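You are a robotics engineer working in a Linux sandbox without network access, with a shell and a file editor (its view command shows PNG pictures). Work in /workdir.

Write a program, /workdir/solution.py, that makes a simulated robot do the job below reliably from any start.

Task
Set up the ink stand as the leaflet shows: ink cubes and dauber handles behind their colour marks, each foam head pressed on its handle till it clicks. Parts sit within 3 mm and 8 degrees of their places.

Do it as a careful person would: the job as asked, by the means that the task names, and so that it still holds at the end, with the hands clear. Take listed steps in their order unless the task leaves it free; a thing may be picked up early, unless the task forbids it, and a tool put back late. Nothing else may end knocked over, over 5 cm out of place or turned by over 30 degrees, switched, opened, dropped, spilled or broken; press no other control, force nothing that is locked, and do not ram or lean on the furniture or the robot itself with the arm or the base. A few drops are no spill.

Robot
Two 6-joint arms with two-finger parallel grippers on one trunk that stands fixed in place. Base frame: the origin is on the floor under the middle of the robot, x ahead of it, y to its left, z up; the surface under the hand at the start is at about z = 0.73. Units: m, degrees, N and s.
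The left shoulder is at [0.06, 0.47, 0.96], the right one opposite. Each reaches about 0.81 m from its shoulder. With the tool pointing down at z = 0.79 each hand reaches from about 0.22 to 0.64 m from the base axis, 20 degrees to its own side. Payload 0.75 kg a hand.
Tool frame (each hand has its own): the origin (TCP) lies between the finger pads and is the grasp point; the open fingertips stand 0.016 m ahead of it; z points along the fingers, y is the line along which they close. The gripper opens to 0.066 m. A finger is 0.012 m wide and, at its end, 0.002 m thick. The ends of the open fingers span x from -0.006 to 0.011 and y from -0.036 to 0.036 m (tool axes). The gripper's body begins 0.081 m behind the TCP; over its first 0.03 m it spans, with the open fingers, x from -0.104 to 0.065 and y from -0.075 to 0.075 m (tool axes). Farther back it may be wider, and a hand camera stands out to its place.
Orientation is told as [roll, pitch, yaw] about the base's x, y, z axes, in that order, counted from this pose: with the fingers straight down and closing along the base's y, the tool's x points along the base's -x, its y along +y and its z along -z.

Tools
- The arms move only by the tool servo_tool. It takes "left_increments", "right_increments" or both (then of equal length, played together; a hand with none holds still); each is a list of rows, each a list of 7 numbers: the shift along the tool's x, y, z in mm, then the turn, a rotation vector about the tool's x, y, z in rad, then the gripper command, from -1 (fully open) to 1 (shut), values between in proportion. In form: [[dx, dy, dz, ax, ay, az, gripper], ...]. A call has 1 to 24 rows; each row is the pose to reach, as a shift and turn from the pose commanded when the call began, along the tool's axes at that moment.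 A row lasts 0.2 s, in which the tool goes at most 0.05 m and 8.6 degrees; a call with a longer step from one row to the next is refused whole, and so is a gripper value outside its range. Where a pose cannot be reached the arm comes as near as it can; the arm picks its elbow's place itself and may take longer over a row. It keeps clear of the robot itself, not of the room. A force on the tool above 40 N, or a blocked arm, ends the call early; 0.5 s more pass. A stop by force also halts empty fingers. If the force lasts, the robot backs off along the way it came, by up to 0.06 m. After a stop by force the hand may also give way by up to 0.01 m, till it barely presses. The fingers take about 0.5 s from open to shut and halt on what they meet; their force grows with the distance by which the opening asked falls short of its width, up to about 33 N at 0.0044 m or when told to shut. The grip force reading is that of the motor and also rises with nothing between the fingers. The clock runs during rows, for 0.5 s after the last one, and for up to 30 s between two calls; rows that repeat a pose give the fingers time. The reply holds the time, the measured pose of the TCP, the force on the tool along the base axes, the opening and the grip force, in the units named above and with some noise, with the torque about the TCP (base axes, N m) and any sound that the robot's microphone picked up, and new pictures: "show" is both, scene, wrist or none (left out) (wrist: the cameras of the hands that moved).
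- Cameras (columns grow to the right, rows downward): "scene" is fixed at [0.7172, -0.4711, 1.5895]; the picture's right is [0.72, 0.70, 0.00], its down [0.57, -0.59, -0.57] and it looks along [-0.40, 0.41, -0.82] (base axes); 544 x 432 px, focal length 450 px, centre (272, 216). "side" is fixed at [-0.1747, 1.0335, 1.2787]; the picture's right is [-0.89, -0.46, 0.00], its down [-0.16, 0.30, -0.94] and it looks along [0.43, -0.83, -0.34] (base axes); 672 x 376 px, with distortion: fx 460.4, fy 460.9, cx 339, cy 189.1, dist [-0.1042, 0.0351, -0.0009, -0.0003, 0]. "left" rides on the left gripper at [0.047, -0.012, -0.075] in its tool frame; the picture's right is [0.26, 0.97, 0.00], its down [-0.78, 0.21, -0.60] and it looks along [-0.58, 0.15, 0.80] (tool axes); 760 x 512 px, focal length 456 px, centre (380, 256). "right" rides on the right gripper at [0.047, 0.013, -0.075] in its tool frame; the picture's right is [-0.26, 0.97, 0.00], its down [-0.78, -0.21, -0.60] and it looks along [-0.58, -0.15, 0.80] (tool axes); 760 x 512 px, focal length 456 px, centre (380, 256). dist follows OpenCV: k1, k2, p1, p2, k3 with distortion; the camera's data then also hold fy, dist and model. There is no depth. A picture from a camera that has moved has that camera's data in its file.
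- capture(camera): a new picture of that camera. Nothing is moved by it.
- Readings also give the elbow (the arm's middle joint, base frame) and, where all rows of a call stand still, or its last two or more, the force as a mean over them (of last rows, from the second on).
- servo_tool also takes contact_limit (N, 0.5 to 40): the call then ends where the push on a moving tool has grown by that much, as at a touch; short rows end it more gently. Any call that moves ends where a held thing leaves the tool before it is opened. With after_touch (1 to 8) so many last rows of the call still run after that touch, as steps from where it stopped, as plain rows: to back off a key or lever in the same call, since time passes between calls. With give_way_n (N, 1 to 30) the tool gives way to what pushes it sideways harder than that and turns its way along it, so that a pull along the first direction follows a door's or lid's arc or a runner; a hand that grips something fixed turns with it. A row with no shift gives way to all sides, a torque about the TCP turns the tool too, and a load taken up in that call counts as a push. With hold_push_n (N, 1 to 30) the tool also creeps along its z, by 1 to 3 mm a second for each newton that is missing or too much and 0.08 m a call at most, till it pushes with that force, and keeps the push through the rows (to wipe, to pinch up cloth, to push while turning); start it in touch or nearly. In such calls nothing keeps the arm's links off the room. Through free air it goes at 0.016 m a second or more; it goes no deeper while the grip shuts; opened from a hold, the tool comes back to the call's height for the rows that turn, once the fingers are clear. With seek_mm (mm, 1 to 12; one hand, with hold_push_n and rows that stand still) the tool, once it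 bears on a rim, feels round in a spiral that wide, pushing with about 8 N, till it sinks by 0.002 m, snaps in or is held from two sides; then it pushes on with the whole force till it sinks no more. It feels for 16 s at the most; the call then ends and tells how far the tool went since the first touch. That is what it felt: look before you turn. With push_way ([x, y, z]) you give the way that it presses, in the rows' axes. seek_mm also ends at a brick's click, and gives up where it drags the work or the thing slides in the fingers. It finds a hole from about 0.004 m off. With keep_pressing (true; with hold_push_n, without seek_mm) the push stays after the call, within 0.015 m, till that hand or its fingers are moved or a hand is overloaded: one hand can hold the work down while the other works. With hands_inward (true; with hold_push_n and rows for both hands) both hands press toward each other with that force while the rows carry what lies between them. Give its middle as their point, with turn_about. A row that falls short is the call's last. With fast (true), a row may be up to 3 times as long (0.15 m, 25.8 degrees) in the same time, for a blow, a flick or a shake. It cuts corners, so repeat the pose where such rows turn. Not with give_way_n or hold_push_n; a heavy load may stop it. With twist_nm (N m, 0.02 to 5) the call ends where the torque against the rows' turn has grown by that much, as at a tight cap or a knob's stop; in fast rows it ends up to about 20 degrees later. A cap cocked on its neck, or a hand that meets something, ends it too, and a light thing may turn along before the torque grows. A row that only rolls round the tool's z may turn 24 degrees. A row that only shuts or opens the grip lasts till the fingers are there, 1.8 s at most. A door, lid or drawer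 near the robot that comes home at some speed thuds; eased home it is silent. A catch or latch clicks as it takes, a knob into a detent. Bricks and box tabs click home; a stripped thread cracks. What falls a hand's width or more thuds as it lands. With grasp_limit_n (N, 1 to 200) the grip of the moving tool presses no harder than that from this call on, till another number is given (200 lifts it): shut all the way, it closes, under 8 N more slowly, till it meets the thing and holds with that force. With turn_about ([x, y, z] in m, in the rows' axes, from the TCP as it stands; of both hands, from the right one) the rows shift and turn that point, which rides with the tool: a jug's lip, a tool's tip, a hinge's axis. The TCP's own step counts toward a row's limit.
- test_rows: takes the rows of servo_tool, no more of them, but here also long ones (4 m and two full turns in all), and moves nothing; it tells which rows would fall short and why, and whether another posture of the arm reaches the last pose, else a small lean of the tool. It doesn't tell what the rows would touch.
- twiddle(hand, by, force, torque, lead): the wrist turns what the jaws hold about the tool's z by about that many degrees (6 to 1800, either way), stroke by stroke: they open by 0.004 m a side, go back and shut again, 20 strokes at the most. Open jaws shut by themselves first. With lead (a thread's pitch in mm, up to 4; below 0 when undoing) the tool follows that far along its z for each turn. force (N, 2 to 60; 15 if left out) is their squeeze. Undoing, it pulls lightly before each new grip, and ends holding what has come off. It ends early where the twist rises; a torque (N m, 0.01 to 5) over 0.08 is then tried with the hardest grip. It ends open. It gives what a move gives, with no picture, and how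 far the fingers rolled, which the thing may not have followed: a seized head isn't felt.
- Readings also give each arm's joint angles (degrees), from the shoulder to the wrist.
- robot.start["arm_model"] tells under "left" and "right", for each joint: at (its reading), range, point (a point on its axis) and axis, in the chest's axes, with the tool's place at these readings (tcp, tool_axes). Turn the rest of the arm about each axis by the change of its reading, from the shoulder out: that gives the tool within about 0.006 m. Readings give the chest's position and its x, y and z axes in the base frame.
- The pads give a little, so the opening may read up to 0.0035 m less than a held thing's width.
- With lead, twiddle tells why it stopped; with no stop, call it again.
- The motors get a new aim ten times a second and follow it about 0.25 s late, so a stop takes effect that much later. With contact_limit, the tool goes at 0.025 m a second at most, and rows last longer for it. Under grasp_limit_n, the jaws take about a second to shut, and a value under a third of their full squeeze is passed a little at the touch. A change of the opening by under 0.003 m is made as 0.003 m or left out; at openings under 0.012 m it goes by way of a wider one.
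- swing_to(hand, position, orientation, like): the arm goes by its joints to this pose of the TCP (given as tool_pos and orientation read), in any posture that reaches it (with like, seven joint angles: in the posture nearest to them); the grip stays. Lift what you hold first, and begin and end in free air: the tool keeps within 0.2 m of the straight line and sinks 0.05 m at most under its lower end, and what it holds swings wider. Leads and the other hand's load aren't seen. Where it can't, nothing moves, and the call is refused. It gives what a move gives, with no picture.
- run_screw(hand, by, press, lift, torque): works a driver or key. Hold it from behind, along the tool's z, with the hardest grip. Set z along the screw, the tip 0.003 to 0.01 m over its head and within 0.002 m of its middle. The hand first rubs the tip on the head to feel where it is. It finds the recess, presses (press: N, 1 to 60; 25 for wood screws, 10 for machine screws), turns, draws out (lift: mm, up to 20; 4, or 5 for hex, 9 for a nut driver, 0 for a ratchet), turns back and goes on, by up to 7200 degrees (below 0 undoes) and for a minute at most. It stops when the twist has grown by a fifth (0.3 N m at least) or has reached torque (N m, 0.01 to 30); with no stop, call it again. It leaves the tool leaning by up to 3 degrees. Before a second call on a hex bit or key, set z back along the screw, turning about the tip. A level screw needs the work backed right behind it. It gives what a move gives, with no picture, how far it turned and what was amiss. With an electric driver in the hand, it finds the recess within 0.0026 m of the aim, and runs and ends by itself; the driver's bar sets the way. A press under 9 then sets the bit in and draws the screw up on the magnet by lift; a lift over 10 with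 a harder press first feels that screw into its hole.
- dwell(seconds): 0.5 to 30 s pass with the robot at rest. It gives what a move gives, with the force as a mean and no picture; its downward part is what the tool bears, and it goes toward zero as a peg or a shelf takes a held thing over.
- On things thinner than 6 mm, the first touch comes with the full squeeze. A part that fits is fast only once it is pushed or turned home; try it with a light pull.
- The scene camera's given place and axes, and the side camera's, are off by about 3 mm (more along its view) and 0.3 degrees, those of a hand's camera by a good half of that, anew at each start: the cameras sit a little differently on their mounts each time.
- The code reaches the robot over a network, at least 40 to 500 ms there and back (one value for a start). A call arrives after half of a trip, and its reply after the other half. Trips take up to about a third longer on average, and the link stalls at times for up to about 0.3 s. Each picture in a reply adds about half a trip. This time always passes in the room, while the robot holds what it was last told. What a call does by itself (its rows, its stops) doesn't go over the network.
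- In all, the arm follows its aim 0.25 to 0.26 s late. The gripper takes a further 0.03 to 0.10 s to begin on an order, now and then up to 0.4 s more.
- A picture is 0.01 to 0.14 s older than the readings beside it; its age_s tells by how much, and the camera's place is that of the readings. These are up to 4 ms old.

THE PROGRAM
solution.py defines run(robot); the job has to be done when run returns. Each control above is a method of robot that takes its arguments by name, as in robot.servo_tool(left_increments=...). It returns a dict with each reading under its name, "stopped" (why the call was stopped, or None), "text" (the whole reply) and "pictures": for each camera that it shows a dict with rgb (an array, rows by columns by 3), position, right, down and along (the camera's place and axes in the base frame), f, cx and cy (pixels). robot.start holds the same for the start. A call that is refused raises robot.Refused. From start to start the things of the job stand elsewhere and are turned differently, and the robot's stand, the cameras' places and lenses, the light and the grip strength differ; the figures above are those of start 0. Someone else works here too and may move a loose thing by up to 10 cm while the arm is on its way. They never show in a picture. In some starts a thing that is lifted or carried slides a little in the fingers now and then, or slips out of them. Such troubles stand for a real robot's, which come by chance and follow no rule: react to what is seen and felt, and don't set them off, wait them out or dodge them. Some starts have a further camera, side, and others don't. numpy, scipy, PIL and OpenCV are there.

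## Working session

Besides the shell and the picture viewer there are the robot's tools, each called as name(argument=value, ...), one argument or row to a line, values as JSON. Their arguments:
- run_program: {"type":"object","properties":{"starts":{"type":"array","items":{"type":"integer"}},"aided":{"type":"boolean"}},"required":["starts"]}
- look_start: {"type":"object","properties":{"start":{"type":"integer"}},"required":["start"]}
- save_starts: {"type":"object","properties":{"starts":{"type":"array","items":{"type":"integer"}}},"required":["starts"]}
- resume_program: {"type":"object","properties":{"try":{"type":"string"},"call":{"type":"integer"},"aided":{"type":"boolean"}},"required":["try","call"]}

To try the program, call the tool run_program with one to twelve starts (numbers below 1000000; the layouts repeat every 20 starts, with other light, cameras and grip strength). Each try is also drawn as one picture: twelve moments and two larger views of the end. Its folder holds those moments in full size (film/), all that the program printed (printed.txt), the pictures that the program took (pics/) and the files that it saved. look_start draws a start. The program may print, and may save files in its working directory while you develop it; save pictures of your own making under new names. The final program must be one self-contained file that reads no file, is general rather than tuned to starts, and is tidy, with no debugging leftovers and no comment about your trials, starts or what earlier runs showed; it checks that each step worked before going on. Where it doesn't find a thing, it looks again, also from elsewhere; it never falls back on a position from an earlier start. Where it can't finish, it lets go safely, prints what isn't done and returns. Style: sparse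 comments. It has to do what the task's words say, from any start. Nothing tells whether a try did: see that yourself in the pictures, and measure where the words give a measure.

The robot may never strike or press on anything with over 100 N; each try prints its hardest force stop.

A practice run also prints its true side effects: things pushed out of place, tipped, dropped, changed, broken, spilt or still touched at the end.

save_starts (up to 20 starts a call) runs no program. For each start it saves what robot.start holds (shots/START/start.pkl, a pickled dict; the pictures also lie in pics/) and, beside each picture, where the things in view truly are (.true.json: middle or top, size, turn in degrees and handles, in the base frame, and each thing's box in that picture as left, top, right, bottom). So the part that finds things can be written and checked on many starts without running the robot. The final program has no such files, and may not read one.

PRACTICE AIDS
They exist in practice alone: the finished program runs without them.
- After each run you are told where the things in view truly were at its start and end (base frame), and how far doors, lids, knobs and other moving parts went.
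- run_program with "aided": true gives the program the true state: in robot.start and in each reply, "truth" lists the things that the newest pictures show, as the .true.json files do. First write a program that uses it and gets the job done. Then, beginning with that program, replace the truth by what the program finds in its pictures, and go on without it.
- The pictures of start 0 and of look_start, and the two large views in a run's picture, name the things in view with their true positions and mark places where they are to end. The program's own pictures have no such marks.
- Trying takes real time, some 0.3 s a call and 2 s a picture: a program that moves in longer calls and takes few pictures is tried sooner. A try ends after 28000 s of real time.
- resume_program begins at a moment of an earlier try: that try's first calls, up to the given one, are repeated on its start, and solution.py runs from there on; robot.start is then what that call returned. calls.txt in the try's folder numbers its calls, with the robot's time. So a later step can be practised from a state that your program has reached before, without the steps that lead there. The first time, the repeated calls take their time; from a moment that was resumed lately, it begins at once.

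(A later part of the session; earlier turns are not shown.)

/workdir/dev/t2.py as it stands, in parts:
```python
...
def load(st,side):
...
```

```bash
cd /workdir; d=$(ls -d runs/*_start2 | tail -1); cat $d/printed.txt; python3 -c "
import pickle,cv2,numpy as np
L=pickle.load(open('$d/log.pkl','rb'))
ims=[l['pictures']['right']['rgb'][::-1,::-1,::-1] for l in L[1:] if l.get('pictures') and 'right' in l['pictures']][4:]
ims=[(255*(i/255.)**0.6).astype('u1') for i in ims]
print(len(ims))
cv2.imwrite('v/b.png',np.vstack([np.hstack(ims[k:k+2]) for k in range(0,8,2)]))
"
```

```text
right cmd [ 0.3 -0.3  1. ] [0. 0. 0.] got [0.299, -0.2989, 1.0007] [-0.5, 1.1, 0.2] F [9.2, 6.8, 3.8] w 0.066 0.1 t 1.8 None
left cmd [0.42 0.15 0.88] [0. 0. 0.] got [0.4192, 0.1515, 0.8855] [0.3, 0.5, -0.1] F [2.0, -2.5, 5.5] w 0.066 0.1 t 3.8 None
arrive 3.8 [-0.8  1.5  5.5] [-0.11 -0.32 -0.58  0.11  1.47 -0.25] [41.5, 29.9, 0.0, 80.6, 0.1, 70.1, 41.4] [2.0, -2.5, 5.5] [0.26, 0.18, 0.01]
dwell 4.9 [-0.9  1.6  5.2] [-0.08 -0.28 -0.58  0.03  1.5  -0.2 ] [41.5, 29.9, 0.0, 80.7, 0.1, 70.1, 41.4] [1.3, -1.7, 5.4] [0.26, 0.18, 0.01]
dwell 5.9 [-1.1  1.8  4.9] [-0.09 -0.31 -0.47  0.03  1.42 -0.2 ] [41.5, 29.9, 0.0, 80.7, 0.1, 70.1, 41.4] [1.5, -1.2, 4.4] [0.23, 0.17, -0.01]
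dwell 7.0 [-1.2  1.9  4.6] [-0.09 -0.32 -0.4   0.03  1.35 -0.2 ] [41.5, 29.9, 0.0, 80.7, 0.1, 70.1, 41.4] [0.9, -1.4, 3.8] [0.23, 0.16, 0.0]
dwell 8.1 [-1.3  1.9  4.4] [-0.11 -0.27 -0.44  0.1   1.42 -0.24] [41.5, 30.0, 0.0, 80.7, 0.1, 70.0, 41.4] [-0.6, 1.2, 3.2] [0.07, 0.02, -0.01]
dwell 9.1 [-1.   1.9  4.3] [-0.13 -0.22 -0.5   0.1   1.43 -0.27] [41.5, 30.0, 0.0, 80.8, 0.1, 70.0, 41.4] [-1.4, 0.7, 3.4] [0.11, 0.06, 0.0]
dwell 10.2 [-1.1  1.9  4.1] [-0.09 -0.17 -0.54  0.02  1.49 -0.2 ] [41.5, 30.0, 0.0, 80.8, 0.1, 70.0, 41.4] [-1.7, 1.7, 3.9] [0.12, 0.03, -0.01]
dwell 13.8 [-1.4  1.9  3.6] [-0.1  -0.13 -0.51  0.09  1.49 -0.23] [41.5, 30.0, 0.0, 80.8, 0.1, 70.0, 41.4] [-1.2, 0.8, 1.9] [0.07, 0.02, -0.04]
dwell 17.3 [-1.1  1.4  2.5] [-0.05 -0.09 -0.35  0.03  1.08 -0.06] [41.6, 30.1, 0.0, 80.9, 0.1, 69.7, 41.4] [4.2, -3.6, 3.3] [0.14, 0.28, -0.01]
zero 18.1 [-1.2  1.5  2.3] [-0.05 -0.1  -0.29  0.03  1.03 -0.07] [41.6, 30.1, 0.0, 80.9, 0.1, 69.7, 41.4] [3.7, -3.0, 4.4] [0.1, 0.25, 0.0]
zero 18.9 [-1.3  1.6  2.2] [-0.05 -0.12 -0.24  0.03  1.   -0.07] [41.6, 30.1, 0.0, 81.0, 0.1, 69.7, 41.4] [4.7, -2.6, 2.4] [0.04, 0.18, -0.01]
zero 19.7 [-1.4  1.6  2. ] [-0.05 -0.12 -0.2   0.03  0.96 -0.06] [41.6, 30.1, 0.0, 81.0, 0.1, 69.7, 41.4] [3.1, -2.5, 3.5] [0.08, 0.2, 0.01]
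zero 20.5 [-1.4  1.8  2. ] [-0.06 -0.15 -0.16  0.03  0.94 -0.18] [41.6, 30.1, 0.0, 81.0, 0.1, 69.6, 41.4] [3.4, -0.7, 2.7] [0.05, 0.18, 0.04]
zero 21.2 [-1.5  1.9  1.9] [-0.06 -0.07 -0.26  0.02  1.11 -0.17] [41.6, 30.1, 0.0, 81.0, 0.1, 69.6, 41.4] [3.2, -1.7, 2.7] [0.05, 0.12, 0.0]
zero 22.0 [-1.5  1.9  1.8] [-0.06 -0.07 -0.25  0.02  1.1  -0.17] [41.6, 30.1, 0.0, 81.0, 0.1, 69.6, 41.4] [2.1, -2.0, 3.0] [0.06, 0.14, 0.0]
zero8 24.4 [-1.9  2.2  1.5] [-0.06 -0.14 -0.07  0.02  0.99 -0.17] [41.6, 30.1, 0.0, 81.1, 0.1, 69.6, 41.4] [1.7, -1.1, 1.4] [0.04, 0.12, 0.05]
zero8 26.8 [-2.1  2.3  1.3] [-0.05 -0.16  0.02  0.02  0.93 -0.16] [41.6, 30.1, 0.0, 81.1, 0.1, 69.6, 41.4] [1.5, -1.5, 1.4] [0.05, 0.1, 0.0]
zero8 29.1 [-2.2  2.4  1. ] [-0.02 -0.12  0.01 -0.06  0.96 -0.1 ] [41.6, 30.1, 0.0, 81.2, 0.0, 69.6, 41.4] [0.6, -1.3, 0.9] [0.01, 0.09, 0.01]
zero8 31.5 [-2.1  2.3  1. ] [-0.04 -0.05 -0.11  0.01  1.09 -0.15] [41.6, 30.1, 0.0, 81.2, 0.0, 69.6, 41.4] [0.3, -1.1, 1.7] [0.02, 0.09, 0.0]
ax0 [420.7 150.  880. ] 32.3 [-2.8  2.3  0.9] [ 0.01 -0.14  0.06  0.01  1.   -0.1 ] [41.6, 30.1, 0.0, 81.2, 0.0, 69.6, 41.4] [-5.8, 4.6, 0.1] [-0.18, -0.09, 0.01]
ax0 [421.4 150.  880. ] 33.1 [-3.5  2.2  1. ] [ 0.07 -0.23  0.2   0.01  0.95 -0.03] [41.6, 30.1, 0.0, 81.2, 0.0, 69.6, 41.4] [-7.3, 6.4, -0.5] [-0.22, -0.17, 0.0]
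ax0 [422.1 150.  880. ] 33.9 [-3.7  1.8  0.5] [ 0.13 -0.17  0.2   0.01  0.89  0.02] [41.6, 30.3, 0.0, 81.0, 0.0, 69.6, 41.4] [-11.8, 10.1, 0.2] [-0.24, -0.2, 0.01]
ax0 [422.8 150.  880. ] 34.7 [-4.4  1.6  0.5] [ 0.23 -0.3   0.41 -0.05  0.73  0.14] [41.6, 30.3, 0.0, 81.0, 0.0, 69.6, 41.4] [-11.8, 9.5, -0.3] [-0.24, -0.17, 0.04]
ax0 [423.5 150.  880. ] 35.5 [-3.9  1.7  1.2] [ 0.18 -0.29  0.26 -0.05  0.88  0.19] [41.5, 30.4, 0.0, 80.6, 0.0, 69.9, 41.4] [-12.7, 9.6, -1.0] [-0.2, -0.21, 0.07]
ax0 [424.2 150.  880. ] 36.3 [-3.5  1.1  1. ] [ 0.17 -0.19  0.13  0.02  0.84  0.16] [41.5, 30.7, 0.0, 80.2, 0.0, 69.9, 41.4] [-11.3, 10.2, -0.6] [-0.25, -0.18, 0.0]
ax0 [424.9 150.  880. ] 37.1 [-3.9  1.   1.1] [ 0.21 -0.24  0.19  0.02  0.83  0.2 ] [41.5, 30.7, 0.0, 80.2, 0.0, 70.0, 41.4] [-11.3, 9.9, -0.4] [-0.22, -0.23, 0.04]
ax0 [425.6 150.  880. ] 37.8 [-4.5  0.9  1.2] [ 0.26 -0.32  0.31  0.02  0.79  0.25] [41.4, 30.7, 0.0, 80.2, 0.0, 70.0, 41.4] [-10.8, 8.7, -0.1] [-0.22, -0.2, 0.02]
ax0 [424.9 150.  880. ] 38.6 [-3.7  0.9  1.2] [ 0.2  -0.21  0.12  0.02  0.87  0.19] [41.4, 30.7, 0.0, 80.1, 0.0, 70.0, 41.4] [-9.7, 8.4, -1.1] [-0.2, -0.18, 0.05]
ax0 [424.2 150.  880. ] 39.4 [-2.8  0.6  1.4] [ 0.16 -0.06 -0.18  0.02  1.02  0.15] [41.4, 30.7, 0.0, 80.1, 0.0, 70.0, 41.4] [-9.5, 8.1, -0.8] [-0.19, -0.19, 0.06]
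ax0 [423.5 150.  880. ] 40.2 [-2.   0.6  1.4] [ 0.09  0.06 -0.38  0.02  1.1   0.08] [41.4, 30.7, 0.0, 80.1, 0.0, 70.0, 41.4] [-4.8, 3.6, 0.0] [-0.08, -0.01, 0.04]
ax0 [422.8 150.  880. ] 41.0 [-1.3  0.6  1.4] [ 0.04  0.15 -0.55  0.02  1.18  0.03] [41.4, 30.7, 0.0, 80.1, 0.0, 70.0, 41.4] [-3.3, 2.5, 0.3] [-0.04, 0.0, 0.0]
ax0 [422.1 150.  880. ] 41.7 [-0.6  0.7  1.3] [-0.02  0.25 -0.69  0.02  1.22 -0.03] [41.4, 30.7, 0.0, 80.1, 0.0, 70.0, 41.4] [3.3, -2.0, 2.2] [0.08, 0.19, 0.0]
ax0 [421.4 150.  880. ] 42.5 [0.  0.7 1.2] [-0.07  0.34 -0.82  0.02  1.27 -0.08] [41.4, 30.7, 0.0, 80.1, 0.0, 70.0, 41.4] [6.0, -5.4, 3.2] [0.18, 0.25, 0.0]
ax0 [420.7 150.  880. ] 43.3 [0.6 0.8 1. ] [-0.13  0.42 -0.93  0.02  1.29 -0.14] [41.4, 30.7, 0.0, 80.1, 0.0, 70.0, 41.4] [4.7, -4.7, 2.3] [0.13, 0.25, 0.05]
ax0 [420. 150. 880.] 44.1 [0.9 1.2 0.2] [-0.16  0.52 -0.93 -0.06  1.26 -0.14] [41.5, 30.7, 0.0, 80.3, 0.0, 69.9, 41.4] [6.5, -6.9, 1.4] [0.14, 0.27, -0.03]
ax0 [419.3 150.  880. ] 44.9 [ 1.   1.6 -0.5] [-0.2   0.62 -0.96 -0.07  1.33 -0.18] [41.5, 30.7, 0.0, 80.4, 0.0, 69.9, 41.4] [7.9, -6.1, 1.3] [0.22, 0.25, -0.02]
ax0 [418.6 150.  880. ] 45.6 [ 0.4  0.3 -0.7] [-0.03  0.71 -1.08 -0.06  1.36 -0.12] [41.7, 30.7, 0.0, 80.5, 0.0, 69.8, 41.5] [7.6, -7.4, 1.1] [0.17, 0.22, 0.01]
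ax0 [417.9 150.  880. ] 46.4 [-0.1  1.1 -1.9] [-0.09  0.77 -0.93 -0.    1.37 -0.19] [41.7, 30.7, 0.0, 80.8, 0.0, 69.8, 41.6] [9.6, -7.9, 1.1] [0.18, 0.26, 0.02]
ax0 [417.2 150.  880. ] 47.2 [ 0.5  1.1 -2. ] [-0.14  0.86 -1.07 -0.    1.41 -0.24] [41.7, 30.7, 0.0, 80.8, 0.0, 69.7, 41.6] [9.2, -7.5, 0.5] [0.19, 0.21, -0.01]
ax1 [417.2 150.7 880. ] 48.0 [-0.1  1.  -3.2] [-0.08  0.97 -1.01 -0.01  1.38 -0.18] [41.7, 30.7, 0.0, 81.1, 0.0, 69.6, 41.6] [9.1, -8.4, 0.2] [0.19, 0.28, 0.02]
ax1 [417.2 151.4 880. ] 48.7 [-1.1  1.1 -4.3] [-0.    0.99 -0.81 -0.02  1.31 -0.11] [41.7, 30.7, 0.0, 81.3, 0.0, 69.6, 41.6] [12.2, -10.5, -0.8] [0.17, 0.21, 0.0]
ax1 [417.2 152.1 880. ] 49.5 [-1.2  0.5 -4.4] [ 0.06  1.06 -0.91 -0.02  1.34 -0.04] [41.7, 30.6, 0.0, 81.4, 0.0, 69.5, 41.6] [11.5, -10.9, -0.9] [0.21, 0.26, -0.01]
ax1 [417.2 152.8 880. ] 50.3 [-1.7  0.3 -5.2] [ 0.12  1.17 -0.93 -0.03  1.39  0.02] [41.7, 30.6, 0.0, 81.6, 0.0, 69.5, 41.6] [11.5, -11.0, -1.0] [0.17, 0.26, 0.04]
ax1 [417.2 153.5 880. ] 51.1 [-1.8 -0.3 -5.2] [ 0.18  1.23 -1.03 -0.03  1.43  0.08] [41.7, 30.6, 0.0, 81.6, 0.0, 69.4, 41.6] [10.6, -9.4, -1.6] [0.15, 0.22, 0.04]
ax1 [417.2 154.2 880. ] 51.9 [-1.8 -0.9 -5.1] [ 0.24  1.29 -1.16 -0.03  1.49  0.13] [41.7, 30.6, 0.0, 81.6, 0.0, 69.4, 41.6] [11.7, -9.8, -0.9] [0.16, 0.25, 0.05]
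ax1 [417.2 154.9 880. ] 52.6 [-2.  -0.5 -6.6] [ 0.22  1.42 -1.07 -0.04  1.42  0.22] [41.6, 30.6, 0.0, 81.9, 0.0, 69.2, 41.5] [12.5, -11.1, -2.7] [0.17, 0.26, 0.05]
ax1 [417.2 155.6 880. ] 53.4 [-2.8 -0.1 -7.2] [ 0.22  1.35 -0.83  0.03  1.31  0.19] [41.6, 30.5, 0.0, 82.2, 0.0, 69.2, 41.5] [12.5, -12.0, -1.7] [0.18, 0.25, 0.02]
ax1 [417.2 154.9 880. ] 54.4 [-2.9  0.7 -7.1] [ 0.16  1.24 -0.64  0.03  1.25  0.13] [41.6, 30.5, 0.0, 82.2, 0.0, 69.2, 41.5] [7.6, -7.4, -2.9] [0.15, 0.23, 0.02]
ax1 [417.2 154.2 880. ] 55.1 [-2.9  1.4 -7. ] [ 0.09  1.14 -0.51  0.03  1.2   0.07] [41.6, 30.5, 0.0, 82.3, 0.0, 69.2, 41.5] [9.3, -7.8, -2.3] [0.18, 0.2, 0.03]
ax1 [417.2 153.5 880. ] 55.9 [-2.9  2.1 -6.9] [ 0.06  1.   -0.28 -0.04  1.05  0.06] [41.6, 30.4, 0.0, 82.3, 0.0, 69.1, 41.5] [9.3, -8.0, -1.9] [0.19, 0.23, 0.0]
ax1 [417.2 152.8 880. ] 56.7 [-2.9  2.8 -6.8] [-0.01  0.91 -0.15 -0.04  1.   -0.  ] [41.6, 30.4, 0.0, 82.3, 0.0, 69.1, 41.5] [6.0, -5.3, -2.4] [0.07, 0.08, 0.01]
ax1 [417.2 152.1 880. ] 57.5 [-2.9  3.5 -6.7] [-0.07  0.82 -0.01 -0.04  0.96 -0.07] [41.6, 30.4, 0.0, 82.3, 0.0, 69.1, 41.5] [6.2, -5.7, -2.9] [0.09, 0.09, 0.03]
ax1 [417.2 151.4 880. ] 58.3 [-2.8  3.8 -6.6] [-0.1   0.79  0.02 -0.04  0.96 -0.2 ] [41.6, 30.4, 0.0, 82.3, 0.0, 69.1, 41.5] [0.3, 0.7, -4.7] [-0.11, -0.09, -0.03]
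ax1 [417.2 150.7 880. ] 59.0 [-2.7  4.3 -6.1] [-0.15  0.7   0.07 -0.04  1.   -0.25] [41.6, 30.4, 0.0, 82.2, 0.0, 69.2, 41.5] [-5.3, 4.0, -5.0] [-0.19, -0.21, -0.02]
ax1 [417.2 150.  880. ] 59.8 [-3.3  4.1 -5.9] [-0.09  0.54  0.31 -0.03  0.78 -0.19] [41.8, 30.4, 0.0, 82.1, 0.0, 69.2, 41.6] [-4.0, 3.8, -3.7] [-0.11, -0.1, -0.03]
ax1 [417.2 149.3 880. ] 60.6 [-2.8  3.9 -4.4] [-0.09  0.47  0.12 -0.1   0.97 -0.16] [41.8, 30.4, 0.0, 81.9, 0.0, 69.3, 41.7] [-5.8, 5.2, -4.0] [-0.21, -0.22, 0.0]
ax1 [417.2 148.6 880. ] 61.4 [-3.5  3.3 -4. ] [-0.01  0.37  0.2  -0.01  0.92 -0.11] [42.0, 30.4, 0.0, 81.8, 0.0, 69.4, 41.8] [-7.4, 7.1, -3.2] [-0.22, -0.22, 0.01]
ax1 [417.2 147.9 880. ] 62.2 [-2.5  3.1 -2.6] [-0.05  0.29  0.05 -0.07  0.93 -0.13] [42.0, 30.4, 0.0, 81.5, 0.0, 69.5, 41.8] [-6.9, 8.4, -2.9] [-0.2, -0.22, -0.03]
ax1 [417.2 147.2 880. ] 62.9 [-2.4  3.6 -2.5] [-0.1   0.23  0.12 -0.07  0.91 -0.18] [42.0, 30.4, 0.0, 81.4, 0.0, 69.5, 41.8] [-7.0, 7.4, -2.4] [-0.2, -0.2, 0.01]
ax2 [417.2 147.2 880.7] 63.7 [-2.3  3.1 -2.7] [-0.06  0.32  0.01 -0.07  0.94 -0.14] [42.0, 30.4, 0.0, 81.3, 0.0, 69.6, 41.8] [-8.3, 7.3, -2.7] [-0.21, -0.2, -0.02]
ax2 [417.2 147.2 881.4] 64.5 [-2.1  3.3 -2.8] [-0.13  0.29  0.09  0.    0.83 -0.23] [42.0, 30.4, 0.0, 81.2, 0.0, 69.7, 41.8] [-7.0, 7.4, -2.8] [-0.21, -0.23, -0.01]
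ax2 [417.2 147.2 882.1] 65.3 [-2.3  3.5 -3.4] [-0.13  0.37  0.07 -0.    0.9  -0.23] [42.0, 30.4, 0.0, 81.2, 0.0, 69.8, 41.8] [-5.4, 5.0, -4.2] [-0.23, -0.21, 0.0]
ax2 [417.2 147.2 882.8] 66.1 [-2.3  3.4 -3.9] [-0.12  0.42  0.09 -0.    0.84 -0.22] [42.0, 30.4, 0.0, 81.1, 0.0, 69.8, 41.8] [-4.7, 5.0, -3.0] [-0.22, -0.22, -0.01]
ax2 [417.2 147.2 883.5] 66.8 [-2.5  3.7 -4.5] [-0.1   0.44  0.18 -0.08  0.79 -0.18] [42.0, 30.4, 0.0, 81.1, 0.0, 70.0, 41.8] [-4.2, 3.9, -3.8] [-0.21, -0.24, -0.02]
ax2 [417.2 147.2 884.2] 67.6 [-2.7  3.4 -5.1] [-0.05  0.49  0.21 -0.08  0.71 -0.13] [42.0, 30.4, 0.0, 81.1, 0.0, 70.0, 41.8] [-3.6, 3.8, -3.6] [-0.23, -0.2, 0.02]
ax2 [417.2 147.2 884.9] 68.4 [-2.7  3.5 -4.8] [-0.06  0.55  0.05 -0.09  0.95 -0.14] [42.0, 30.4, 0.0, 80.9, 0.0, 70.3, 41.8] [-5.5, 4.8, -4.1] [-0.2, -0.23, 0.02]
ax2 [417.2 147.2 885.6] 69.2 [-2.8  3.5 -5.3] [-0.08  0.62  0.04 -0.02  0.97 -0.18] [42.0, 30.4, 0.0, 80.9, 0.0, 70.4, 41.9] [-5.3, 5.9, -4.6] [-0.18, -0.22, -0.02]
ax2 [417.2 147.2 884.9] 70.0 [-2.7  3.4 -4.4] [-0.05  0.53  0.   -0.09  1.02 -0.13] [42.0, 30.4, 0.0, 80.8, 0.0, 70.4, 41.9] [-3.9, 4.1, -3.0] [-0.09, -0.05, -0.02]
ax2 [417.2 147.2 884.2] 70.7 [-2.6  3.3 -3.4] [-0.08  0.44 -0.05 -0.01  1.1  -0.19] [42.0, 30.4, 0.0, 80.8, 0.0, 70.4, 41.9] [-3.4, 3.1, -2.3] [0.05, 0.08, 0.02]
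ax2 [417.2 147.2 883.5] 71.5 [-2.5  3.2 -2.6] [-0.08  0.41 -0.16 -0.01  1.24 -0.19] [42.0, 30.4, 0.0, 80.8, 0.0, 70.4, 41.9] [-2.7, 2.8, -1.0] [0.13, 0.24, 0.02]
ax2 [417.2 147.2 882.8] 72.3 [-2.4  3.1 -1.8] [-0.08  0.38 -0.27 -0.01  1.38 -0.18] [42.0, 30.4, 0.0, 80.8, 0.0, 70.4, 41.9] [-3.9, 3.4, -0.6] [0.14, 0.15, -0.01]
ax2 [417.2 147.2 882.1] 73.1 [-2.   2.5 -1. ] [-0.03  0.31 -0.32 -0.07  1.28 -0.11] [42.0, 30.4, 0.0, 80.8, 0.0, 70.2, 41.9] [-2.7, 3.6, -0.1] [0.18, 0.21, 0.02]
ax2 [417.2 147.2 881.4] 73.8 [-1.8  2.4 -0.3] [-0.07  0.26 -0.37  0.01  1.32 -0.18] [42.0, 30.4, 0.0, 80.8, 0.0, 70.1, 41.9] [-0.3, 1.3, -0.1] [0.22, 0.23, -0.01]
ax2 [417.2 147.2 880.7] 74.6 [-1.7  2.2  0.4] [-0.03  0.2  -0.41 -0.06  1.35 -0.12] [42.0, 30.4, 0.0, 80.8, 0.0, 70.1, 41.9] [2.3, -2.4, 1.1] [0.18, 0.23, 0.03]
ax2 [417.2 147.2 880. ] 75.4 [-1.2  1.9  1. ] [-0.05  0.17 -0.49 -0.06  1.31 -0.13] [42.0, 30.4, 0.0, 80.8, 0.0, 69.9, 41.9] [3.8, -2.6, 1.4] [0.19, 0.2, -0.05]
ax2 [417.2 147.2 879.3] 76.2 [-1.1  1.7  1.6] [-0.04  0.16 -0.6  -0.06  1.43 -0.12] [42.1, 30.4, 0.0, 80.8, 0.0, 69.8, 41.9] [0.5, 1.1, 1.9] [0.24, 0.24, 0.02]
ax2 [417.2 147.2 878.6] 77.0 [-1.1  1.7  2.2] [-0.04  0.12 -0.65 -0.06  1.52 -0.12] [42.1, 30.4, 0.0, 80.8, 0.0, 69.8, 41.9] [-0.3, 0.1, 1.4] [0.22, 0.27, 0.01]
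ax2 [417.2 147.2 877.9] 77.8 [-0.7  1.1  2.8] [-0.03  0.02 -0.61 -0.04  1.29 -0.11] [42.1, 30.4, 0.0, 80.8, 0.0, 69.6, 41.9] [5.4, -4.9, 3.3] [0.21, 0.24, -0.06]
ax2 [417.2 147.2 877.2] 78.5 [-0.6  1.   3.4] [-0.02  0.   -0.7  -0.04  1.4  -0.11] [42.1, 30.4, 0.0, 80.8, 0.0, 69.5, 41.9] [0.7, -0.5, 3.2] [0.18, 0.2, -0.02]
left cmd [0.36 0.2  0.98] [ 0. 20.  0.] got [0.3576, 0.2006, 0.9727] [1.7, 21.4, 0.4] F [0.9, -0.8, -6.9] w 0.066 0.0 t 80.7 None
left cmd [0.42 0.12 0.9 ] [  0.   0. -30.] got [0.4167, 0.1234, 0.902] [0.3, 1.1, -30.0] F [-10.6, 12.6, -0.9] w 0.066 0.0 t 83.1 None
left cmd [0.4  0.22 0.9 ] [ 8. 10. 30.] got [0.4005, 0.2191, 0.895] [9.1, 10.4, 29.5] F [13.1, -8.7, -2.5] w 0.066 0.1 t 86.2 None
left cmd [0.4  0.18 0.92] [ -8. -10. -60.] got [0.3984, 0.18, 0.9148] [-8.5, -8.4, -60.0] F [12.9, -9.2, -0.9] w 0.066 0.0 t 90.2 None
left cmd [0.36 0.25 0.95] [0. 0. 0.] got [0.3608, 0.249, 0.9483] [0.5, 0.9, -0.3] F [10.4, -7.2, -0.8] w 0.066 0.0 t 93.0 None
right cmd [ 0.36 -0.2   0.98] [ 0. 20.  0.] got [0.3595, -0.2024, 0.9803] [-0.6, 20.8, 0.1] F [-12.1, -8.7, -4.3] w 0.066 0.0 t 95.0 None
right cmd [ 0.42 -0.12  0.9 ] [ 0.  0. 30.] got [0.4162, -0.1248, 0.8991] [-0.3, 1.3, 29.8] F [-10.4, -10.6, 0.3] w 0.066 0.1 t 97.4 None
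right cmd [ 0.4  -0.22  0.9 ] [ -8.  10. -30.] got [0.3997, -0.2188, 0.8933] [-9.3, 10.7, -29.9] F [12.4, 8.3, -3.2] w 0.066 0.0 t 100.4 None
right cmd [ 0.4  -0.18  0.92] [  8. -10.  60.] got [0.3974, -0.1799, 0.9134] [8.5, -8.4, 60.0] F [10.8, 8.5, -2.6] w 0.066 0.1 t 104.5 None
right cmd [ 0.36 -0.25  0.95] [0. 0. 0.] got [0.361, -0.25, 0.9464] [-0.6, 0.8, 0.4] F [10.4, 7.4, -1.3] w 0.066 0.0 t 107.3 None
left cmd [0.4  0.1  0.92] [0. 0. 0.] got [0.396, 0.1017, 0.9209] [0.6, 0.7, -0.4] F [-10.5, 13.1, -3.0] w 0.066 0.0 t 109.3 None
right cmd [ 0.4  -0.12  0.98] [  0. -30.  70.] got [0.3951, -0.1227, 0.978] [0.7, -28.8, 70.1] F [-10.6, -7.9, -2.5] w 0.066 0.1 t 112.2 None
right cmd [ 0.4  -0.08  0.97] [  0. -60.  85.] got [0.3988, -0.0792, 0.9727] [-0.2, -59.7, 85.6] F [2.0, 1.8, 3.4] w 0.066 0.1 t 114.4 None
left cmd [0.4  0.1  0.92] [0. 0. 0.] got [0.3968, 0.1011, 0.9214] [0.6, 0.6, -0.4] F [-7.5, 8.3, -0.2] w 0.066 0.1 t 116.0 None
right cmd [ 0.4  -0.08  0.97] [  0. -60.  85.] got [0.3987, -0.0796, 0.9719] [0.0, -59.7, 85.4] F [1.1, 1.2, 3.9] w 0.066 0.0 t 117.1 None
left cmd [0.4  0.1  0.92] [  0.   0. -45.] got [0.3977, 0.1012, 0.9201] [0.2, 1.0, -45.1] F [-7.2, 7.3, -0.8] w 0.066 0.1 t 119.9 None
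right cmd [ 0.4  -0.08  0.97] [  0. -60.  85.] got [0.3981, -0.0799, 0.971] [0.2, -59.6, 85.2] F [0.0, 0.6, 2.8] w 0.066 0.0 t 120.9 None
left cmd [0.4  0.1  0.92] [  0.   0. -90.] got [0.3979, 0.1008, 0.9202] [-0.7, 0.7, -90.0] F [-8.6, 10.0, -1.9] w 0.066 0.0 t 123.7 None
right cmd [ 0.4  -0.08  0.97] [  0. -60.  85.] got [0.398, -0.0802, 0.9705] [0.4, -59.5, 85.0] F [-1.5, 0.1, 3.2] w 0.066 0.0 t 124.8 None
left cmd [0.4  0.1  0.92] [  0.   0. -90.] got [0.3986, 0.101, 0.9201] [-0.5, 0.8, -90.0] F [-4.8, 4.7, -0.3] w 0.033 0.0 t 126.6 None
right cmd [ 0.4  -0.08  0.97] [  0. -60.  85.] got [0.398, -0.0799, 0.9698] [0.5, -59.5, 84.9] F [-0.1, 0.0, 2.1] w 0.066 0.0 t 127.6 None
left cmd [0.4  0.1  0.92] [  0.   0. -90.] got [0.3983, 0.1008, 0.9202] [-0.6, 0.8, -90.0] F [-8.2, 8.4, -1.6] w 0.0 25.1 t 129.4 None
right cmd [ 0.4  -0.08  0.97] [  0. -60.  85.] got [0.3979, -0.08, 0.9695] [0.6, -59.5, 84.8] F [-0.2, -0.4, 2.6] w 0.066 0.0 t 130.5 None
left cmd [0.4  0.1  0.92] [0. 0. 0.] got [0.3991, 0.1004, 0.92] [0.7, 0.5, -0.4] F [-0.4, 0.0, -0.3] w 0.0 25.8 t 134.7 None
right cmd [ 0.4  -0.08  0.97] [  0. -60.  85.] got [0.3977, -0.0806, 0.9689] [0.7, -59.5, 84.7] F [-0.3, 0.6, 1.9] w 0.066 0.0 t 135.7 None
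left cmd [0.4  0.1  0.92] [ 0.  0. 80.] got [0.399, 0.1009, 0.9197] [0.7, -0.8, 79.5] F [0.1, -0.9, 1.6] w 0.0658 0.1 t 139.5 None
right cmd [ 0.4  -0.08  0.97] [  0. -60.  85.] got [0.3977, -0.0807, 0.9685] [0.8, -59.4, 84.6] F [0.6, -0.4, 2.5] w 0.066 0.0 t 140.6 None
8
```

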